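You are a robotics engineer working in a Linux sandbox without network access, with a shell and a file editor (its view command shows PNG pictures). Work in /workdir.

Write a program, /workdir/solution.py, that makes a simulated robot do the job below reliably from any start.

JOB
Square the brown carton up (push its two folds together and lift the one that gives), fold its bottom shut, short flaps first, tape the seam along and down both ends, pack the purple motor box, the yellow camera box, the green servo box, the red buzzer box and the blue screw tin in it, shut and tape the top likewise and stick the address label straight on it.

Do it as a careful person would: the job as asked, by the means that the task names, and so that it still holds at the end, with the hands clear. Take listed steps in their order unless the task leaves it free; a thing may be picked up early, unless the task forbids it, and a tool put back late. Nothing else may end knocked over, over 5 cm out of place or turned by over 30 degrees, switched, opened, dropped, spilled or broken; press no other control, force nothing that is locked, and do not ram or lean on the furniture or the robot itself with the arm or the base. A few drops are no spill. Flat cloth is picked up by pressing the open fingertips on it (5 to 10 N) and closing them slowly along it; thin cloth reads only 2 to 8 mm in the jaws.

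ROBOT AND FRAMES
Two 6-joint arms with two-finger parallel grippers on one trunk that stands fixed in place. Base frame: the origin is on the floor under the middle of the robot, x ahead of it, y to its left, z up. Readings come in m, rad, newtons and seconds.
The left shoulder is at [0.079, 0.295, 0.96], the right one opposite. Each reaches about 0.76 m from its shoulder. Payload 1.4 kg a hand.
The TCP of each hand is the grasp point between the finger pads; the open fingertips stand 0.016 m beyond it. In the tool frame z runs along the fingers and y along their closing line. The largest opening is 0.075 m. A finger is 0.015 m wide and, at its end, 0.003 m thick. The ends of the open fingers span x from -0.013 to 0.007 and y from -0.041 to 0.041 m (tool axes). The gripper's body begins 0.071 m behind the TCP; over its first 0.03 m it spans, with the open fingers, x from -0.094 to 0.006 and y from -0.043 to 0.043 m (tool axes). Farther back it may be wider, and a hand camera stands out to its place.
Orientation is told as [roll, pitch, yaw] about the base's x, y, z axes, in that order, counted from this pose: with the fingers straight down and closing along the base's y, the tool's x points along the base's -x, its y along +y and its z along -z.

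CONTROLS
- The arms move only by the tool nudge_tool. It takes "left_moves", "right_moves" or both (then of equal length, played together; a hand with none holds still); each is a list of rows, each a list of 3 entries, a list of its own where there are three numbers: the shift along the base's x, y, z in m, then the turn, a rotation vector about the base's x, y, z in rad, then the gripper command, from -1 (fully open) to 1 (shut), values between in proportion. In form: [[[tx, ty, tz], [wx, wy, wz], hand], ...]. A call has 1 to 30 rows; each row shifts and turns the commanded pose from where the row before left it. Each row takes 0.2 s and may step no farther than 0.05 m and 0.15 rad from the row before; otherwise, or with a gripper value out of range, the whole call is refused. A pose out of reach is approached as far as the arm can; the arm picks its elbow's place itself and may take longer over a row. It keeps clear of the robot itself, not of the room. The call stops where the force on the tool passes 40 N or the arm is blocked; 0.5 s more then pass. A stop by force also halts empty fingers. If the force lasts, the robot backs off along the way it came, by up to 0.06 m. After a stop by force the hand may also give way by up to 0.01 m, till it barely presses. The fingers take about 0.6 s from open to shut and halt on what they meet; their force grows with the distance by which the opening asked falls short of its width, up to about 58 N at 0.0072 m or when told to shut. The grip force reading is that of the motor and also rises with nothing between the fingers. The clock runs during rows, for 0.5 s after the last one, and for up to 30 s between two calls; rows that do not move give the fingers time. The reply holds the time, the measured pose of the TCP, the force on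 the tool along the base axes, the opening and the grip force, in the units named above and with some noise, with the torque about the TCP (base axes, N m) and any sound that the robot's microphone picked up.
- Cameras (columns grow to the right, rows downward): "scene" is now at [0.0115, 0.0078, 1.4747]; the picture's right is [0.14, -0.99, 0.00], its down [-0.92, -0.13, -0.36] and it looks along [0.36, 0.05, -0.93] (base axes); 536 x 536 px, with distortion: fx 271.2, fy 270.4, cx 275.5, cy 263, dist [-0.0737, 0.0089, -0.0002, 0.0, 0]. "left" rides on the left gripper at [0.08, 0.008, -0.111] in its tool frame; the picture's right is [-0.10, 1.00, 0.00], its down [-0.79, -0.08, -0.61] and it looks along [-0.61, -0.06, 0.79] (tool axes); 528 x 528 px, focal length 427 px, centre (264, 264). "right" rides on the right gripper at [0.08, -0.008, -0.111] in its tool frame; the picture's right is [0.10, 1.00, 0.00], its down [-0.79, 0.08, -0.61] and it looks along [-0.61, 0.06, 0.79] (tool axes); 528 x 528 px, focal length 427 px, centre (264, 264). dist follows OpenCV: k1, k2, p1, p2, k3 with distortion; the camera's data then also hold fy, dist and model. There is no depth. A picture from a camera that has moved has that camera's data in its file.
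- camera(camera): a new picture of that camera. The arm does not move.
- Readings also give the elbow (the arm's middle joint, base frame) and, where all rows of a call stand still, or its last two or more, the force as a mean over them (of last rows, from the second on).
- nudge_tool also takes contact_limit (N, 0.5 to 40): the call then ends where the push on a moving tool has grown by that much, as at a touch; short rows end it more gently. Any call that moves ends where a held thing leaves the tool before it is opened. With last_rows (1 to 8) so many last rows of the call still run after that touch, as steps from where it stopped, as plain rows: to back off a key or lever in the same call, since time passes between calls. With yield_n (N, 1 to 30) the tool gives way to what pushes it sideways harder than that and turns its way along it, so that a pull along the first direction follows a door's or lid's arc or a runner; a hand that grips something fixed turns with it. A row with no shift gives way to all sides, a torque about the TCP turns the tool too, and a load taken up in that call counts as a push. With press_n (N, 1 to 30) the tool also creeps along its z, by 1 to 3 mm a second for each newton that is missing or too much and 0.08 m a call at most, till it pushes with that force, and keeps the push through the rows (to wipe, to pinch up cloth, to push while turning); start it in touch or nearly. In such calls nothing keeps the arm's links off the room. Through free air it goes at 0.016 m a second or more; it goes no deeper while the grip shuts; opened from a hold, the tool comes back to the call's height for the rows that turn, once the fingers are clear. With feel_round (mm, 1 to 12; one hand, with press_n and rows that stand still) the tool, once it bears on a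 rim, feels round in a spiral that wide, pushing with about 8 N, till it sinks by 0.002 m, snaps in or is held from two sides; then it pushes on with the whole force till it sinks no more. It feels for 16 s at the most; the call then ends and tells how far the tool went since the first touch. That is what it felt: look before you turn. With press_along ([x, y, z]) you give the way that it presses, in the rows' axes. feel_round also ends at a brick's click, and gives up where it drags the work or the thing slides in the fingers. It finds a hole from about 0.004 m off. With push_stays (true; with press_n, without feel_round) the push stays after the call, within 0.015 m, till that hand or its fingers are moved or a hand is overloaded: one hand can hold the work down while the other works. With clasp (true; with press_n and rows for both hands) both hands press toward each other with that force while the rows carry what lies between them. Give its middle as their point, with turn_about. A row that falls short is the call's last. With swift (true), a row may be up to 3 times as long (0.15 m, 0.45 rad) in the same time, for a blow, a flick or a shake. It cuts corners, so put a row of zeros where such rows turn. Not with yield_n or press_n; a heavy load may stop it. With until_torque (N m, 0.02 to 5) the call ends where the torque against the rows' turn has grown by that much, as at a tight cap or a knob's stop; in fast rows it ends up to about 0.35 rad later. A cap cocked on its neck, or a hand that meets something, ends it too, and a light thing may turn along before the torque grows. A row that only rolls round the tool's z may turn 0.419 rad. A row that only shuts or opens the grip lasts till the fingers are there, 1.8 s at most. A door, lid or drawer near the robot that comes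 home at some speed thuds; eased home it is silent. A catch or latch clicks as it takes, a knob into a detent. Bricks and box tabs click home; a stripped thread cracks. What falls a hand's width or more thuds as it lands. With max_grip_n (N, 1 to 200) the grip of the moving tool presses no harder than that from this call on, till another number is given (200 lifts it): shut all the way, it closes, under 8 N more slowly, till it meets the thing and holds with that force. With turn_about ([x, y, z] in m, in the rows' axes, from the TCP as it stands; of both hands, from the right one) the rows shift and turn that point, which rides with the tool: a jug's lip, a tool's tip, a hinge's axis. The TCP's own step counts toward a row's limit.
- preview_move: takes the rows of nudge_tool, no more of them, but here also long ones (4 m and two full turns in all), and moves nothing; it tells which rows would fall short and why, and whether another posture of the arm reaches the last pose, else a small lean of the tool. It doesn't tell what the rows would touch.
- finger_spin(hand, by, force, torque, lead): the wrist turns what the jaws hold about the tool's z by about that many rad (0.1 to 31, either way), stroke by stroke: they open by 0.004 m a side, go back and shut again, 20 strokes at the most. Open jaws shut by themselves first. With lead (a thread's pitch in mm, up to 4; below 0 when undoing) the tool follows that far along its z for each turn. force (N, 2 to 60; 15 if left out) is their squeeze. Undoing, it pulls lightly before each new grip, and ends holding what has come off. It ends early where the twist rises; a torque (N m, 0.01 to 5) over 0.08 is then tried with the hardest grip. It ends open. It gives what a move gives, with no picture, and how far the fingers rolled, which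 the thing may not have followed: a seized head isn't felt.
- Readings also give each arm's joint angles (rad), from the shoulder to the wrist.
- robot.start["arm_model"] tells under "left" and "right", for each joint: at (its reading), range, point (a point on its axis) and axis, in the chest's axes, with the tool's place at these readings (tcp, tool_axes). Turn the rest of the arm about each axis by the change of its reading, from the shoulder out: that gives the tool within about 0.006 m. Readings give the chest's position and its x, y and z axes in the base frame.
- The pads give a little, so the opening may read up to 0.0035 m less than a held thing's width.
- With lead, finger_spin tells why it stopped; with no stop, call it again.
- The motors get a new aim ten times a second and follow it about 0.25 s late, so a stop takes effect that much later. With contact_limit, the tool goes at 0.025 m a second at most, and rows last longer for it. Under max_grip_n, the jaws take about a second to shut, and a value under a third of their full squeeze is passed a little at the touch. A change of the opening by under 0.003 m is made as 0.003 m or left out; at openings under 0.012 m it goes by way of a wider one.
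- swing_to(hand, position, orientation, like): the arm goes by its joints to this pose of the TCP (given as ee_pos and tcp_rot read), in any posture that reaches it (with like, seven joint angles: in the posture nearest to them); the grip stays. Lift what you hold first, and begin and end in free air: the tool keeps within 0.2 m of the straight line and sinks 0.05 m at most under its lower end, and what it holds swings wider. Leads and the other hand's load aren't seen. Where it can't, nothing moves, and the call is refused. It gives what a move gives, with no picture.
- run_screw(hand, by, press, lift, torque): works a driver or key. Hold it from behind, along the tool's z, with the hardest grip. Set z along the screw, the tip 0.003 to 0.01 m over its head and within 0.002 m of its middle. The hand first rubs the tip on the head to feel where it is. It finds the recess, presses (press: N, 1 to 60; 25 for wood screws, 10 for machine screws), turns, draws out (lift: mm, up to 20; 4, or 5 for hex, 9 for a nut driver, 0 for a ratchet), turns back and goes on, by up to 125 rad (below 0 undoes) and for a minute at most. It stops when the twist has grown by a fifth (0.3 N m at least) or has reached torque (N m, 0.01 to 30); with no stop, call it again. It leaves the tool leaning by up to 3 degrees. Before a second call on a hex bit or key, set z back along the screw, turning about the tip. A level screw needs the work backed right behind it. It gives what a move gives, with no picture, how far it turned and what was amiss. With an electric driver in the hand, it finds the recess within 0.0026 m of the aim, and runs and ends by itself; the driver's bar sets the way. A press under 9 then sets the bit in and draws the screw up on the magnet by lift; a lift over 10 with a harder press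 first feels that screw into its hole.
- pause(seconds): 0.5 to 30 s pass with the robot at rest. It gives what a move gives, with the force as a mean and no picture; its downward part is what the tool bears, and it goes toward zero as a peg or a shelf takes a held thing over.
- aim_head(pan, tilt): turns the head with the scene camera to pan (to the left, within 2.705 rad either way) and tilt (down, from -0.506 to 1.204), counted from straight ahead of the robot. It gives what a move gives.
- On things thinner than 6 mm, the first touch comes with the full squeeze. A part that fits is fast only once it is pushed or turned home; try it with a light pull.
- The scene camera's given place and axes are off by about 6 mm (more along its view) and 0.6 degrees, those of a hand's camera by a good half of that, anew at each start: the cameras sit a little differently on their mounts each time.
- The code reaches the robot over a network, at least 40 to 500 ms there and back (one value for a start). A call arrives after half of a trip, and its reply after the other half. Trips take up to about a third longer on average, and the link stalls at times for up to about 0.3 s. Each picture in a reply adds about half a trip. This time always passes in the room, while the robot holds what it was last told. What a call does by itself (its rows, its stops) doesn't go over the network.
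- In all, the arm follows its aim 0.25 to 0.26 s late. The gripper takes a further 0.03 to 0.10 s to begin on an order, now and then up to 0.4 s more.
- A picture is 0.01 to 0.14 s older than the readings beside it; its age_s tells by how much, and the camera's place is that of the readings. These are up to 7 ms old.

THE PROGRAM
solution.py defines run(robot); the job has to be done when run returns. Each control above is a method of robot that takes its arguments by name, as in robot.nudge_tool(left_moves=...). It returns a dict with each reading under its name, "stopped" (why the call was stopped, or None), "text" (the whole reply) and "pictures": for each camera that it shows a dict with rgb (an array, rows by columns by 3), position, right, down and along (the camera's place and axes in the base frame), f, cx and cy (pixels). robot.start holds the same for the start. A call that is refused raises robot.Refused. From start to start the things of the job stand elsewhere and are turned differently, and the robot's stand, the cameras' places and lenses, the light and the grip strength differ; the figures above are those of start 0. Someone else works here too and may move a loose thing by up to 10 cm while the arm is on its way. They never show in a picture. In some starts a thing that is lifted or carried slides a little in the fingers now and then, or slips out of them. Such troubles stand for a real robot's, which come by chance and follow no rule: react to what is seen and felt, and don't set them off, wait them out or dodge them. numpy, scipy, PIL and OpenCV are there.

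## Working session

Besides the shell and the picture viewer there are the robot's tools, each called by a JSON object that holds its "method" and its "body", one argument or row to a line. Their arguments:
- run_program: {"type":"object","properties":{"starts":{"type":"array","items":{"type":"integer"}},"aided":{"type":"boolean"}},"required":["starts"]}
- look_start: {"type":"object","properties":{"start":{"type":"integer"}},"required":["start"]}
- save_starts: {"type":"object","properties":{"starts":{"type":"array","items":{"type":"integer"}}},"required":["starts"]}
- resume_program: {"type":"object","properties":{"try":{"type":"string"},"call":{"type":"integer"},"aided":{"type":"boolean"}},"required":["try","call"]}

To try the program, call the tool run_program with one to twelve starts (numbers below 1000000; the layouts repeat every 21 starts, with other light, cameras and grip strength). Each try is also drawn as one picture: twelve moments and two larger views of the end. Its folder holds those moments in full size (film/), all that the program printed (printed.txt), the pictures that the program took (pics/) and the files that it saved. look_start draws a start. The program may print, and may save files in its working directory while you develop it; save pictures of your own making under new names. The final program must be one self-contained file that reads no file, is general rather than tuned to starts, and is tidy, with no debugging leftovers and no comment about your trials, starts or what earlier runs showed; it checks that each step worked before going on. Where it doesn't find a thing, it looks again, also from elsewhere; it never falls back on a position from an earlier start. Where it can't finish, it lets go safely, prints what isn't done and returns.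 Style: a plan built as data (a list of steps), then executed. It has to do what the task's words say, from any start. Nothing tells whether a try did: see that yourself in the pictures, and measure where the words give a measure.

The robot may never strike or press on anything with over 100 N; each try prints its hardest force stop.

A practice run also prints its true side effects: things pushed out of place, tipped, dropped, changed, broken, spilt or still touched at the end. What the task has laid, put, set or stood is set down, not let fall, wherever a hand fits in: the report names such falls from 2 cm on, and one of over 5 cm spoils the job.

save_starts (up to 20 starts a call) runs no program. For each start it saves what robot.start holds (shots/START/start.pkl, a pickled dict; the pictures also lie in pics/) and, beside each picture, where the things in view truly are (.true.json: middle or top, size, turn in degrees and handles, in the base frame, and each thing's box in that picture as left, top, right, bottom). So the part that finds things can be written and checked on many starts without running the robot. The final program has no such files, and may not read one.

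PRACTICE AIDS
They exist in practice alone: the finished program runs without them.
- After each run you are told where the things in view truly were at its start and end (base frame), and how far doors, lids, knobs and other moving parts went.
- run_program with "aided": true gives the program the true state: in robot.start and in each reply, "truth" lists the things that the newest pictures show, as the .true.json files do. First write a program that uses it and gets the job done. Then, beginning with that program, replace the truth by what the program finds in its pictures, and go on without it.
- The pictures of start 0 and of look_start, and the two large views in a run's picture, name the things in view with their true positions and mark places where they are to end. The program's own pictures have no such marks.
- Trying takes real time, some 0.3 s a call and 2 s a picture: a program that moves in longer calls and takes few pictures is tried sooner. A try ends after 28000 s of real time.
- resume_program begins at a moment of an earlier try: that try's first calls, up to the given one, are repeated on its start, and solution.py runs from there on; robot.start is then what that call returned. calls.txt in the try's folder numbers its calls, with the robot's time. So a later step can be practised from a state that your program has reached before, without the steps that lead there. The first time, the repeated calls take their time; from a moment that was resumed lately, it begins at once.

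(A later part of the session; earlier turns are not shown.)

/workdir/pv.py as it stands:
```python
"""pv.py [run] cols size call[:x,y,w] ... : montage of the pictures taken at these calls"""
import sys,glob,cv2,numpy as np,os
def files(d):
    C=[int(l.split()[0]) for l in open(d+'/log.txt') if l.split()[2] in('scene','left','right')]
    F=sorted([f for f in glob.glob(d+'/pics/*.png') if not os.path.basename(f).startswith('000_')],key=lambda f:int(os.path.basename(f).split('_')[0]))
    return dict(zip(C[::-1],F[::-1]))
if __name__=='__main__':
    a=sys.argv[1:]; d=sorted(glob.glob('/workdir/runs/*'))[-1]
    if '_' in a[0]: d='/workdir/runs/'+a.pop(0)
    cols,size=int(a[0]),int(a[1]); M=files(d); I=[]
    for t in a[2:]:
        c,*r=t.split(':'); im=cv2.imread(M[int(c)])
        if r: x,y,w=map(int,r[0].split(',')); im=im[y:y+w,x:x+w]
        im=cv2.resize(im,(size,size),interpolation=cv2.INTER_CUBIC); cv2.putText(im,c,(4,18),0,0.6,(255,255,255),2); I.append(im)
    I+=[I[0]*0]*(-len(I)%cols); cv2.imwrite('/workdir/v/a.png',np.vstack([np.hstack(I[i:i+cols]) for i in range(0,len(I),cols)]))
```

View /workdir/v/a.png

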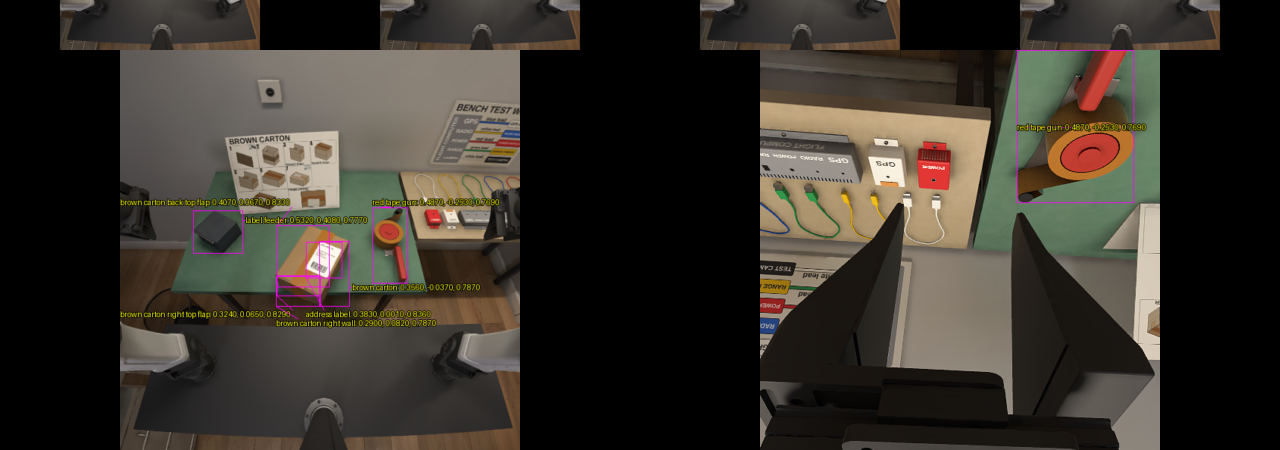

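```bash
cd /workdir && sed -n 43,95p runs/094_start4/log.txt | cut -c1-120 | sed 's/square_up:[0-9]*\///; s/lift_fold:[0-9]*\/hold_flap_down/hfd/'; python pv.py 094_start4 4 420 46 60:150,100,240 61 64:150,100,240 68 81:150,100,240 82 94:150,100,240 2>&1 | tail -1
```

```text
43 114 18 approach_carton:1381/travel_both:1281 lF[-1  0  2] o0.0 322.1,105.1,29.5 rF[-5 -1  1] o0.0 439.8,-160.3,46.1  
44 0 scene approach_carton:1382/confirm:1363   
45 0 left approach_carton:1382/confirm:1363   
46 116 3 hfd:1552 lF[-2 -1  3] o0.0 324.8,107.2,6.8  
47 117 1 hfd:1552 lF[-2  2  2] o0.0 326.9,102.0,7.0  
48 118 1 hfd:1552 lF[-3  1  2] o0.0 330.1,104.0,7.0  
49 118 1 hfd:1552 lF[-2  2  2] o0.0 334.2,103.9,7.1  
50 119 1 hfd:1552 lF[-2  3  2] o0.0 337.7,103.9,7.1  
51 121 5 hfd:1554 lF[-3  2  6] o0.0 344.3,104.7,3.3  
52 123 8 hfd:1555 lF[-3  2 10] o0.0 343.9,103.4,0.5  
53 124 4 lift_fold:1570/follow:539 rF[1 0 2] o0.0 440.7,-159.2,17.0  
54 126 3 lift_fold:1570/follow:539 rF[-1 -1  2] o0.0 441.6,-153.7,1.4  
55 127 3 lift_fold:1573 rF[-6 -8  6] o0.0 439.9,-138.3,-1.2  
56 128 4 lift_fold:1573 rF[ 5 -2 -3] o0.0 443.3,-133.4,18.6  
57 130 4 lift_fold:1573 rF[ 1 -2 -4] o0.0 445.1,-120.7,44.7  
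58 131 4 lift_fold:1573 rF[ 2 -2 -4] o0.0 446.1,-107.7,69.5  
59 0 scene lift_fold:1578   
60 0 left lift_fold:1578   
61 134 10 lift_fold:1584 rF[ 0  0 -3] o0.0 443.5,-159.0,52.8  
62 136 6 lift_fold:1585 lF[ 0  1 -3] o0.0 322.2,101.9,36.5  
63 140 16 park:1290/travel_both:1281 lF[-1 -1 -3] o0.0 341.6,424.2,294.0 rF[ 3 -1  1] o0.0 341.6,-420.1,297.2  
64 0 scene g:2784/see_carton:1405   
65 144 16 approach_carton:1381/travel_both:1281 lF[-1  2  3] o0.0 316.7,111.2,28.2 rF[-3 -1  1] o0.0 445.5,-140.0,45.3  
66 0 scene approach_carton:1382/confirm:1363   
67 0 left approach_carton:1382/confirm:1363   
68 145 3 hfd:1552 lF[0 0 3] o0.0 318.8,115.3,5.0  
69 146 1 hfd:1552 lF[-2  1  0] o0.0 322.4,110.4,6.7  
70 147 1 hfd:1552 lF[0 1 0] o0.0 324.9,113.4,7.2  
71 148 1 hfd:1552 lF[-2  2  3] o0.0 328.9,114.6,7.8  
72 148 1 hfd:1552 lF[-3  2  3] o0.0 332.1,114.5,7.4  
73 150 5 hfd:1554 lF[-4  3  6] o0.0 339.0,116.3,3.3  
74 152 8 hfd:1555 lF[0 2 7] o0.0 337.1,114.4,0.4  
75 154 4 lift_fold:1570/follow:539 rF[ 0 -1  1] o0.0 445.9,-138.7,16.5  
76 155 3 lift_fold:1570/follow:539 rF[-5 -1  3] o0.0 445.8,-133.5,0.7  
77 156 3 lift_fold:1573 rF[-5 -8  4] o0.0 444.7,-118.0,-1.0  
78 157 4 lift_fold:1573 rF[ 6 -2 -4] o0.0 446.6,-111.8,19.1  
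79 159 4 lift_fold:1573 rF[ 3  0 -3] o0.0 446.9,-100.5,43.4  
80 160 4 lift_fold:1573 rF[ 2  0 -4] o0.0 446.8,-90.1,66.1  
81 0 scene lift_fold:1578   
82 0 left lift_fold:1578   
83 162 4 lift_fold:1573 rF[ 1 -2 -3] o0.0 445.0,-74.1,87.5  
84 164 4 lift_fold:1573 rF[ 0  0 -2] o0.0 441.6,-54.5,104.7  
85 165 4 lift_fold:1573 rF[ 1  0 -2] o0.0 437.3,-32.4,119.3  
86 166 3 lift_fold:1575 rF[ 0 -1 -2] o0.0 433.2,-9.8,129.8  
87 168 3 lift_fold:1575 rF[-5 -2 -1] o0.0 430.5,14.7,140.7  
88 169 3 lift_fold:1575 rF[-5 -3  0] o0.0 429.3,39.5,140.4  
89 170 3 lift_fold:1575 rF[-6 -4  0] o0.0 427.3,62.7,134.6  
90 182 pause lift_fold:1580   
91 187 18 lift_fold:1584 rF[ 0  1 -2] o0.0 447.7,-129.5,110.9  
92 188 6 lift_fold:1585 lF[ 0  0 -2] o0.0 316.3,110.7,36.4  
93 196 30 park:1290/travel_both:1281 lF[ 0  0 -2] o0.0 341.9,423.5,295.2 rF[ 2 -2  2] o0.0 340.2,-418.7,296.7  
94 0 scene g:2784/see_carton:1405   
95 203 17 pick:2037/travel:1270 rF[-8 -3  1] o63.4 640.1,-104.1,70.1  
KeyError: 46
```

```bash
cd /workdir && for s in 11 13 14; do echo $s; grep "hold_flap_down" runs/094_start$s/log.txt | awk '{print $NF}' | tr '\n' ' '; echo; done; python pv.py 094_start4 4 420 45 60 67 82 59:150,100,240 64:150,100,240 81:150,100,240 94:150,100,240 2>&1 | tail -1
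```

```text
11
344.8,-4.6,7.9 347.4,-4.1,6.3 351.5,-1.9,6.1 355.2,-0.3,6.0 358.8,2.1,5.9 364.7,4.3,4.7 364.6,1.6,1.7 343.4,-0.3,14.3 345.1,-0.0,11.0 353.0,2.9,11.1 357.0,10.4,8.4 362.8,12.5,9.5 367.2,15.0,6.0 365.5,13.7,1.7 
13
343.2,23.1,4.1 345.3,23.6,4.5 348.8,26.6,5.2 352.3,28.5,6.6 356.5,28.9,7.3 362.5,29.9,5.4 362.5,28.1,3.3 361.8,16.3,7.7 364.0,13.4,9.9 371.6,13.0,12.1 377.3,14.0,12.7 382.4,14.1,10.7 390.8,13.2,4.8 389.5,12.8,2.8 
14
399.5,178.3,5.7 400.9,177.0,6.6 405.7,175.8,7.6 409.0,178.5,6.9 414.3,178.3,7.6 418.4,179.9,3.4 417.1,178.1,0.9 411.8,64.8,10.0 415.3,61.4,12.3 421.0,67.4,12.4 428.9,67.3,10.9 433.4,68.3,10.0 439.9,70.2,4.1 438.8,69.8,1.6 
```

View /workdir/v/a.png

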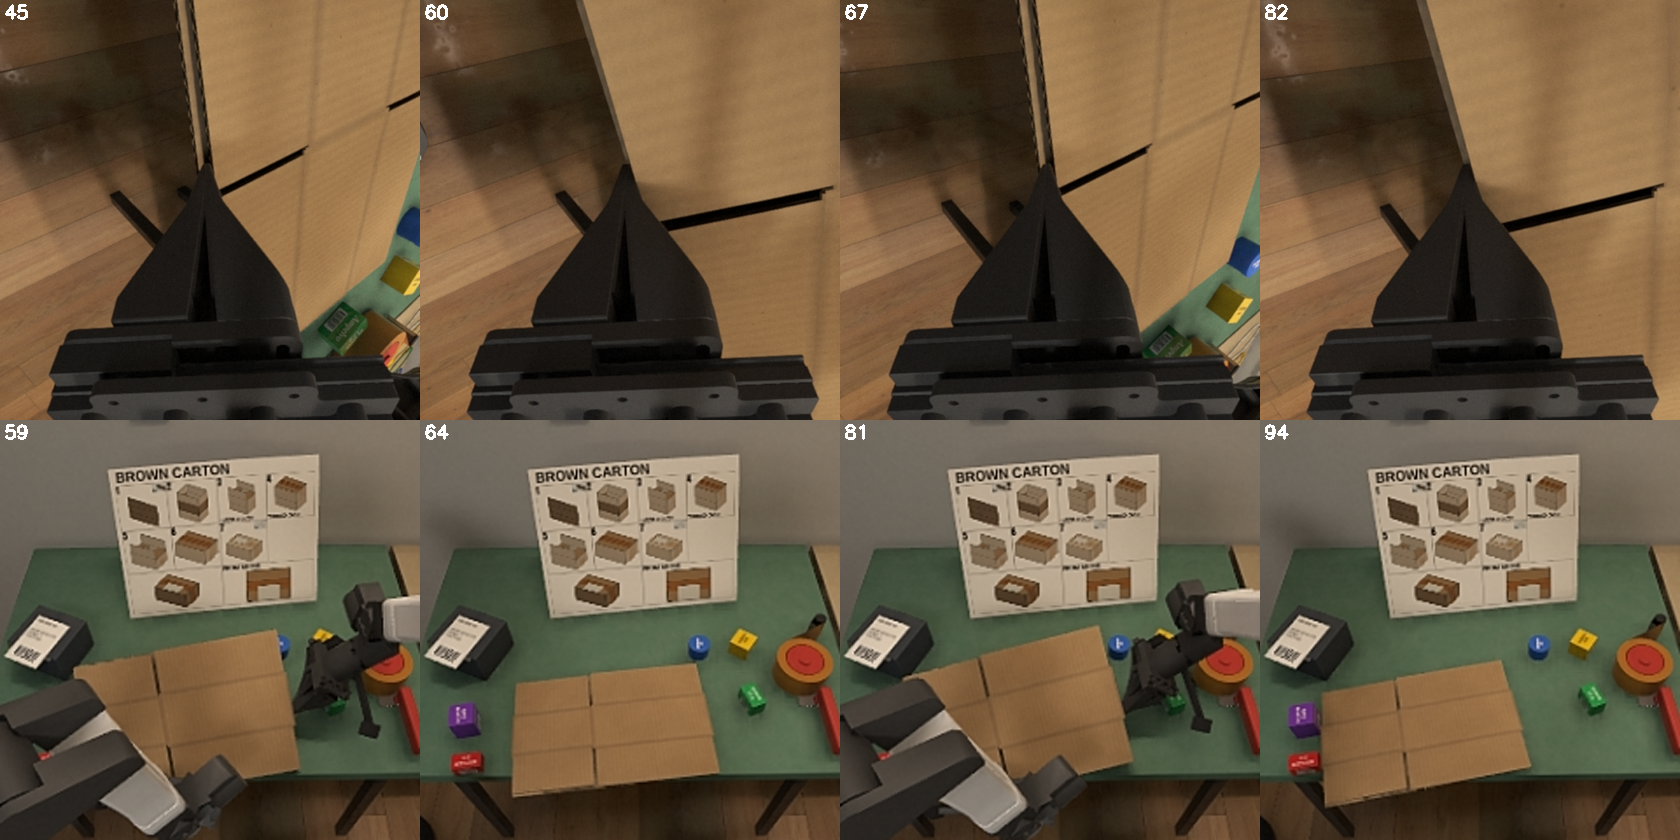

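```bash
cd /workdir && grep -v "'rip\|   see" runs/094_start13/printed.txt | cut -c1-165 | head -36; grep "fold_top_short" runs/094_start13/log.txt | sed 's/fold_top_short_flaps:[0-9]*\/sweep_flap_pair//' | cut -c1-110 | tail -12;  grep "fold_top_short" runs/094_start11/log.txt | sed 's/fold_top_short_flaps:[0-9]*\/sweep_flap_pair//' | cut -c1-110 | tail -6; grep "^   see" runs/094_start13/printed.txt | tail -12 | head -6
```

```text
[0] c45 107s cpu13 find the things and ca: mine 0.454,0.063,178 sk2 fl[0 0 0 0] | true [0.447, 0.064] 179 BW178 LW2
   T 46 no room because of the purple motor box and the yellow camera box and  ['square_up:1685', 'slide_flat_carton:1613', 'need_room:1257']
   T 229 no room because of the blue screw tin ['square_up:1687', 'push_carton:1668', 'need_room:1257']
[1] c288 496s cpu17 square the carton up: mine 0.495,0.031,90 sk92 fl[0 0 0 0] | true [0.488, 0.03] 90 BW88 RW92
[2] c299 525s cpu2 stand it bottom up: mine 0.419,0.031,91 sk93 fl[ 1  0 -1  1] | true 0.412,0.031,0.861,90 up-1.00 RW87 LW87
[3] c310 542s cpu2 slide it in front of t: mine 0.448,0.030,89 sk92 fl[-1  0  1  2] | true 0.444,0.029,0.861,89 up-1.00 RW88 LW88
[4] c360 600s cpu3 fold the bottom's shor: mine 0.456,0.029,90 sk93 fl[ 0 91  0 94] | true 0.451,0.030,0.861,90 up-1.00 RW87 LB93 RB95
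   T 360 no room because of the yellow camera box ['lay_gun_crosswise:2355', 'need_room:1257']
[5] c394 646s cpu3 lay the tape gun ready: mine 0.456,0.029,90 sk93 fl[ 0 91  0 94] | true 0.451,0.029,0.861,90 up-1.00 RW87 LB93
[6] c407 671s cpu2 turn the carton for ta: mine 0.460,0.008,156 sk92 fl[ 0 93 -1 92] | true 0.454,0.006,0.862,156 up-1.00 BW93 LW87 LB93
[7] c425 695s cpu2 fold the bottom's long: mine 0.462,0.008,156 sk92 fl[46 93 44 91] | true 0.455,0.007,0.862,155 up-1.00 LW87 LB93 BB47 FB46
[8] c508 816s cpu5 tape the bottom: mine 0.458,0.010,156 sk92 fl[90 90 90 90] | true 0.452,0.009,0.862,155 up-1.00 BW92 LW88 LB93 BB90 FB90
[9] c527 846s cpu1 turn the carton over: mine 0.449,0.017,157 sk89 fl[ 1 -1  2  3] | true 0.444,0.018,0.787,-21 up1.00 BT2 FT2 BW93 RW87
[10] c538 868s cpu1 turn it for packing: mine 0.442,0.023,91 sk87 fl[ 2  0 -2  3] | true 0.436,0.024,0.787,-89 up1.00 LT1 FT-1 RW87 LW87
[11] c551 889s cpu2 bend the top's short f: mine 0.439,0.025,91 sk88 fl[  2 -29  -2 -31] | true 0.433,0.025,0.787,-88 up1.00 RT-31 LT-32 FT-1 RW87 LW87
[12] c570 919s cpu2 pack the blue screw ti: mine 0.439,0.025,91 sk88 fl[  2 -28  -2 -31] | true 0.433,0.028,0.787,-88 up1.00 RT-31 BT1 FT-1 LT-31 BW93 RW87 RB90 BB90
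[13] c591 952s cpu2 pack the red buzzer bo: mine 0.439,0.028,91 sk88 fl[  2 -29  -2 -31] | true 0.433,0.028,0.787,-88 up1.00 LT-31 BT1 FT-1 RT-31 BW93 RW87 LW87 LB90
[14] c612 986s cpu2 pack the green servo b: mine 0.439,0.028,91 sk88 fl[  2 -28  -2 -31] | true 0.433,0.028,0.787,-88 up1.00 BT1 FT-1 RT-31 LT-31 BW93 RW87 RB90 BB90
[15] c633 1017s cpu2 pack the yellow camera: mine 0.439,0.028,91 sk88 fl[  2 -28  -2 -31] | true 0.435,0.029,0.787,-88 up1.00 BT1 FT-1 LT-31 RT-31 BW93 RW87 LW87 BB9
[16] c654 1048s cpu1 pack the purple motor : mine 0.441,0.028,92 sk88 fl[  2 -28  -2 -31] | true 0.435,0.028,0.787,-88 up1.00 FT-1 BT1 LT-31 RT-31 BW93 RW87 LW87 FB9
[17] c677 1102s cpu2 fold the top's short f: mine 0.441,0.028,91 sk87 fl[ 0 80 -2 82] | true 0.435,0.027,0.787,-88 up1.00 RT77 FT-1 LT83 RW87 LW87
[18] c688 1124s cpu1 turn the carton for ta: mine 0.452,0.002,155 sk87 fl[ 0 76 -1 81] | true 0.449,0.002,0.788,-23 up1.00 FT-1 RT77
   ! 698 ['fold_long_flaps:1912', 'sweep_flap_pair:1890'] stopped in row 3 (right hand): the force on the tool passed its limit  
   T 698 a move was stopped in row 3 (right hand): the force on the tool passed ['fold_long_flaps:1912', 'sweep_flap_pair:1890', 'go:532']
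fold the top's long flaps: a move was stopped in row 3 (right hand): the force on the tool passed its limit at 40 N (the readings are from after the stop); the comma
   ! 713 ['fold_long_flaps:1912', 'sweep_flap_pair:1890'] stopped in row 3 (right hand): the force on the tool passed its limit  
   T 713 a move was stopped in row 3 (right hand): the force on the tool passed ['fold_long_flaps:1912', 'sweep_flap_pair:1890', 'go:532']
fold the top's long flaps: a move was stopped in row 3 (right hand): the force on the tool passed its limit at 43 N (the readings are from after the stop); the comma
   ! 728 ['fold_long_flaps:1912', 'sweep_flap_pair:1890'] stopped in row 3 (right hand): the force on the tool passed its limit  
   T 728 a move was stopped in row 3 (right hand): the force on the tool passed ['fold_long_flaps:1912', 'sweep_flap_pair:1890', 'go:532']
fold the top's long flaps: a move was stopped in row 3 (right hand): the force on the tool passed its limit at 43 N (the readings are from after the stop); the comma
   ! 743 ['fold_long_flaps:1912', 'sweep_flap_pair:1890'] stopped in row 3 (right hand): the force on the tool passed its limit  
   T 743 a move was stopped in row 3 (right hand): the force on the tool passed ['fold_long_flaps:1912', 'sweep_flap_pair:1890', 'go:532']
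fold the top's long flaps: a move was stopped in row 3 (right hand): the force on the tool passed its limit at 43 N (the readings are from after the stop); the comma
[19] c747 1210s cpu4 fold the top's long fl: mine 0.452,-0.010,157 sk89 fl[ 1 75  7 81] | true 0.447,-0.010,0.787,-22 up1.00 BT1 FT7 RT77 LT82 BW91 RW89 BB90 FB90
FAILED a move was stopped in row 3 (right hand): the force on the tool passed its limit at 43 N (the readings are from after the stop); the commanded pose is now the
664 1063 2 :1890 lF[ 4  3 -1] o0.0 436.1,145.3,135.8 rF[-1 -3 -3] o0.0 444.4,-90.2,137.4  
665 1064 2 :1890 lF[-3  2 -1] o0.0 437.6,130.8,136.7 rF[-2 -3 -1] o0.0 443.4,-74.2,137.1  
666 1065 2 :1890 lF[-5  4  2] o0.0 437.7,118.6,133.1 rF[-4 -3  1] o0.0 442.4,-63.2,133.7  
667 1066 2 :1890 lF[-6  4  3] o0.0 438.6,107.4,125.6 rF[-4 -5  4] o0.0 441.5,-51.0,125.9  
668 1067 2 :1890 lF[-4  4  5] o0.0 439.2,98.6,115.7 rF[-6 -4  4] o0.0 441.2,-42.3,115.4  
669 1068 2 :1890 lF[-5  2  6] o0.0 439.8,93.5,103.1 rF[-6 -3  5] o0.0 440.7,-36.7,102.9  
670 1069 2 :1890 lF[-4  3  6] o0.0 440.0,92.3,89.1 rF[-5 -3  4] o0.0 441.1,-36.1,89.5  
671 1070 2 :1890 lF[-4  0  5] o0.0 445.9,89.3,78.1 rF[-4 -1  4] o0.0 444.3,-34.5,77.0  
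672 1071 3 :1890 lF[ 0 -2  5] o0.0 442.7,95.3,65.4 rF[-1  3  6] o0.0 443.8,-39.6,64.9  
673 1072 2 :1890 lF[ 0 -5  8] o0.0 446.1,91.4,59.1 rF[-1  3  5] o0.0 443.9,-41.9,55.1  
674 1094 pause :1896   
675 1098 12 :1897 lF[ 1  0 -2] o0.0 438.0,135.2,147.7 rF[ 1  1 -2] o0.0 444.2,-80.1,150.8  
581 1127 2 :1890 lF[-1  1  6] o0.0 441.1,86.3,90.4 rF[-1 -1  6] o0.0 439.3,-42.1,90.0  
582 1128 2 :1890 lF[-4  0  5] o0.0 443.2,84.6,76.7 rF[-1  1  6] o0.0 439.4,-41.3,78.1  
583 1129 2 :1890 lF[ 0 -2  4] o0.0 442.8,91.0,64.8 rF[-1  2  4] o0.0 439.6,-47.4,64.0  
584 1130 2 :1890 lF[-1 -4  5] o0.0 443.3,92.6,55.8 rF[-1  3  6] o0.0 441.0,-48.8,54.9  
585 1153 pause :1896   
586 1157 12 :1897 lF[ 2  0 -2] o0.0 440.8,129.0,145.6 rF[ 5  2 -1] o0.0 445.1,-84.8,150.1  
   see 572 mine 0.439,0.028,91 sk88 fl[  2 -29  -2 -31] | true 0.433,0.027,0.787,-89 up1.00 RT-31 LT-31 FT-1 RW87 LW87
   see 593 mine 0.439,0.028,91 sk88 fl[  2 -28  -2 -31] | true 0.433,0.027,0.787,-89 up1.00 RT-31 LT-31 FT-1 RW87 LW87
   see 614 mine 0.439,0.028,91 sk88 fl[  2 -28  -2 -31] | true 0.433,0.027,0.787,-89 up1.00 RT-31 LT-31 FT-1 RW87 LW87
   see 635 mine 0.441,0.028,92 sk88 fl[  2 -28  -2 -31] | true 0.435,0.028,0.787,-88 up1.00 RT-31 LT-31 FT-1 RW87 LW87
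   see 656 mine 0.441,0.028,92 sk88 fl[  2 -29  -2 -31] | true 0.435,0.028,0.787,-88 up1.00 RT-31 LT-31 FT-1 RW87 LW87
   see 677 mine 0.441,0.028,91 sk87 fl[ 0 80 -2 82] | true 0.435,0.027,0.787,-88 up1.00 RT77 FT-1 LT83 RW87 LW87
```

```bash
cd /workdir && ls && wc -l src/*.py && cat build.py && cat tail.py && cat x0.py && cat ed.py
```

```text
__pycache__
ba.py
build.py
cal0.py
collect.py
dry.py
dv.py
e1.py
e2.py
e3.py
e4.py
e5.py
e6.py
ed.py
kin0.py
last.sh
lay.py
lib.py
mods.py
mont.py
ov.py
pics
plan.py
pnp.py
prim.py
pv.py
runs
see.py
shots
solution.py
src
src_0300
src_0420
start0
t.py
t1.py
t10.py
t11.py
t12.py
t13.py
t14.py
t15.py
t16.py
t17.py
t18.py
t19.py
t2.py
t20.py
t21.py
t22.py
t23.py
t24.py
t25.py
t26.py
t27.py
t28.py
t29.py
t3.py
t30.py
t31.py
t32.py
t33.py
t34.py
t35.py
t36.py
t37.py
t4.py
t40.py
t41.py
t42.py
t43.py
t44.py
t45.py
t5.py
t6.py
t7.py
t8.py
t9.py
tail.py
v
x.py
x0.py
   170 src/a_geometry.py
   219 src/b_arms.py
   163 src/c_rig.py
   241 src/d_pictures.py
   245 src/e_things.py
   121 src/f_world.py
   315 src/g_cell.py
   267 src/h_opening.py
   248 src/i_folding.py
   214 src/j_packing.py
   332 src/k_taping.py
    86 src/l_label.py
    85 src/y_plan.py
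  2706 total
"""build.py final | build.py FIRST LAST [RESUME] ; extra dev code in x.py"""
import sys,mods,os,re
s=mods.source(); a=sys.argv[1:]
if a[0]!='final':
    s+=open('/workdir/tail.py').read()+f"FIRST,LAST,RESUME={a[0]},{a[1]},{a[2] if len(a)>2 else None!r}\n"+open('/workdir/x.py').read()
    if len(a)>2:
        d,n=a[2].split('/'); print([l[:40] for l in open(f'/workdir/runs/{d}/printed.txt') if l.startswith(f'[{n[1:]}]')])
open('/workdir/solution.py','w').write(s); compile(s,'s','exec')


# ===== development tail (not part of the final program) =====
import pickle, sys, time, traceback
np.set_printoptions(precision=3, suppress=True, linewidth=200)
class Proxy:
    def __init__(s, robot): s.robot, s.start, s.n, s.truth, s.log = robot, robot.start, 0, {}, open('log.txt', 'w'); s.note(robot.start)
    def note(s, r):
        if r.get('truth') and r.get('pictures'): s.last = r['truth']; s.truth.update({t['name']: t for t in r['truth']})
    def tip(s, h, r):
        if not CELL[0]: return ''
        g = CELL[0].rig; g.reply.update(r); return ','.join(f'{v:.1f}' for v in (g.place_of(h) - Z * TABLE) * 1000)
    def __getattr__(s, k):
        def f(**a):
            st = [f'{x.name}:{x.lineno}' for x in traceback.extract_stack()[:-1] if x.filename.endswith('solution.py') and x.name not in ('run', 'carry_out', 'call', 'move', '<lambda>', '<listcomp>', 'go', 'picture', 'pictures', 'nudge', 'jaws')][-2:]
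            r = getattr(s.robot, k)(**a); s.n += 1; s.note(r)
            x = {q: v for q, v in r.items() if 'heard' in q or 'reach' in q}
            F = ' '.join(f"{h[0]}F{np.round(r[h+'_ft_force']).astype(int)} o{r[h+'_opening']*1000:.1f} {s.tip(h, r)}" for h in SIDE if h + '_moves' in a)
            print(s.n, f"{r.get('clock',0):.0f}", a.get('camera', k if k != 'nudge_tool' else len(a.get('left_moves') or a['right_moves'])), '/'.join(st), F, (r.get('stopped') or '')[:60], x or '', file=s.log, flush=True)
            if (r.get('stopped') and 'contact_limit' not in a) or x: print('   !', s.n, st[-2:], (r.get('stopped') or '')[:70], str(list(x.values()))[:90] if x else '')
            return r
        return f
def carton_true(T):
    A = []; B = []; W = {'front': (-Y * 0.0765, X), 'back': (Y * 0.0765, -X), 'left': (X * 0.112, Y), 'right': (-X * 0.112, -Y)}
    for t in T:
        n = t['name'].split()
        if n[0] != 'brown' or len(n) < 4 or n[2] not in W: continue
        c, ax = W[n[2]]
        if n[3] == 'wall': a = c; b = t['centre']; ax = -Z
        else: s = -1 if n[3] == 'bottom' else 1; a = c + Z * s * (0.045 if n[2] in ('front', 'back') else 0.042); b = t['pivot']; ax = -s * ax
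        for k in (-0.06, 0.06): A.append(a + k * ax); B.append(np.array(b) + k * np.array(t['axis']))
    if len(A) < 4: return None
    A = np.array(A); B = np.array(B); R = Rotation.align_vectors(B - B.mean(0), A - A.mean(0))[0].as_matrix()
    return B.mean(0) - R @ A.mean(0), R
def tell(cell, look=False):
    P = cell.rig.robot; c = cell.world.things.get(CARTON)
    if look: cell.rig.call('camera', camera='scene')
    s = '' if not c else f'mine {c.place[0]:.3f},{c.place[1]:.3f},{c.place[2]:.0f} sk{c.skew:.0f} fl{c.flaps[1].round().astype(int)}'
    if P.truth:
        f = carton_true(P.last); t = P.truth['brown carton']
        if c and c.lying or not f: s += f" | true {t['centre'][:2]} {t['yaw']+180:.0f}"
        else: s += f" | true {f[0][0]:.3f},{f[0][1]:.3f},{f[0][2]:.3f},{bearing(f[1][:,0]):.0f} up{f[1][2,2]:.2f}"
        s += ' ' + ' '.join(f"{''.join(w[0] for w in t['name'][13:].split()[:2]).upper()}{t['now']:.0f}" for t in sorted(P.last, key=lambda t: t['name'][-9:]) if 'now' in t and abs(t['now']) > 0.5)
    return s
class Loader(pickle.Unpickler):
    def find_class(s, m, n): return globals()[n] if n in globals() and isinstance(globals()[n], type) and m == __name__ else super().find_class(m, n)
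class Saver(pickle.Pickler):
    def persistent_id(s, o): return 'robot' if isinstance(o, Proxy) else None
def save(cell, name):
    cell.rig.reply.pop('pictures', None)
    with open(f'{name}.pkl', 'wb') as f: Saver(f).dump((cell, cell.rig.robot.n, cell.rig.robot.truth))
_Trouble_init = Trouble.__init__
def _ti(s, *a):
    _Trouble_init(s, *a); print('   T', CELL[0].rig.robot.n, a[0][:70], [f'{x.name}:{x.lineno}' for x in traceback.extract_stack()[:-1] if x.filename.endswith('solution.py') and x.name not in ('run', 'carry_out', 'require', '__init__', 'best_of')][-3:])
Trouble.__init__ = _ti
CELL = [None]; FRESH_LAST = 99
def run(robot):
    P = Proxy(robot); sys.modules.setdefault(__name__, type(sys)(__name__)).__dict__.update(globals())
    resumed = robot.start['clock'] > 1; first, last = (FIRST, LAST) if resumed or not RESUME else (0, FRESH_LAST)
    if resumed:
        L = Loader(open('/workdir/runs/' + RESUME + '.pkl', 'rb')); L.persistent_load = lambda i: P
        cell, P.n, P.truth = L.load(); cell.rig.reply.update(robot.start); P.last = list(P.truth.values())
    else: cell = Cell(P)
    CELL[0] = cell
    if 'before' in globals() and resumed: before(cell)
    for i, step in enumerate(PLAN):
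        if not first <= i <= last: continue
        t0 = time.process_time(); why = carry_out(cell, step)
        print(f"[{i}] c{P.n} {cell.rig.reply['clock']:.0f}s cpu{time.process_time()-t0:.0f} {step.text[:22]}: {tell(cell)}", flush=True)
        if why: print('FAILED', why); save(cell, 'fail'); break
        save(cell, f's{i}')
    if 'after' in globals(): after(cell)
def _wrap_see(name):
    f=getattr(Cell,name)
    def g(s,*a,**k):
        DEPTH[0]+=1
        try: r=f(s,*a,**k)
        finally: DEPTH[0]-=1
        if not DEPTH[0]: n=s.rig.robot.n; print('   see',n,tell(s)); save(s,f'c{n}')
        return r
    setattr(Cell,name,g)
DEPTH=[0]; _wrap_see('see_carton'); _wrap_see('see_flap_pair')
import glob
def sub(f,a,b,n=1):
    f=glob.glob('/workdir/src/'+f+'*')[0]; s=open(f).read(); assert s.count(a)==n,(f,a[:60],s.count(a)); open(f,'w').write(s.replace(a,b))
def setdef(f,name,new):
    """replace a top-level def/class"""
    import re
    f=glob.glob('/workdir/src/'+f+'*')[0]; s=open(f).read(); m=re.search(r'^(def|class) '+name+r'\b.*?(?=^\S|\Z)',s,re.S|re.M); assert m,name
    tail=m.group(0)[len(m.group(0).rstrip('\n')):]; open(f,'w').write(s[:m.start()]+new.strip('\n')+tail+s[m.end():])
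```

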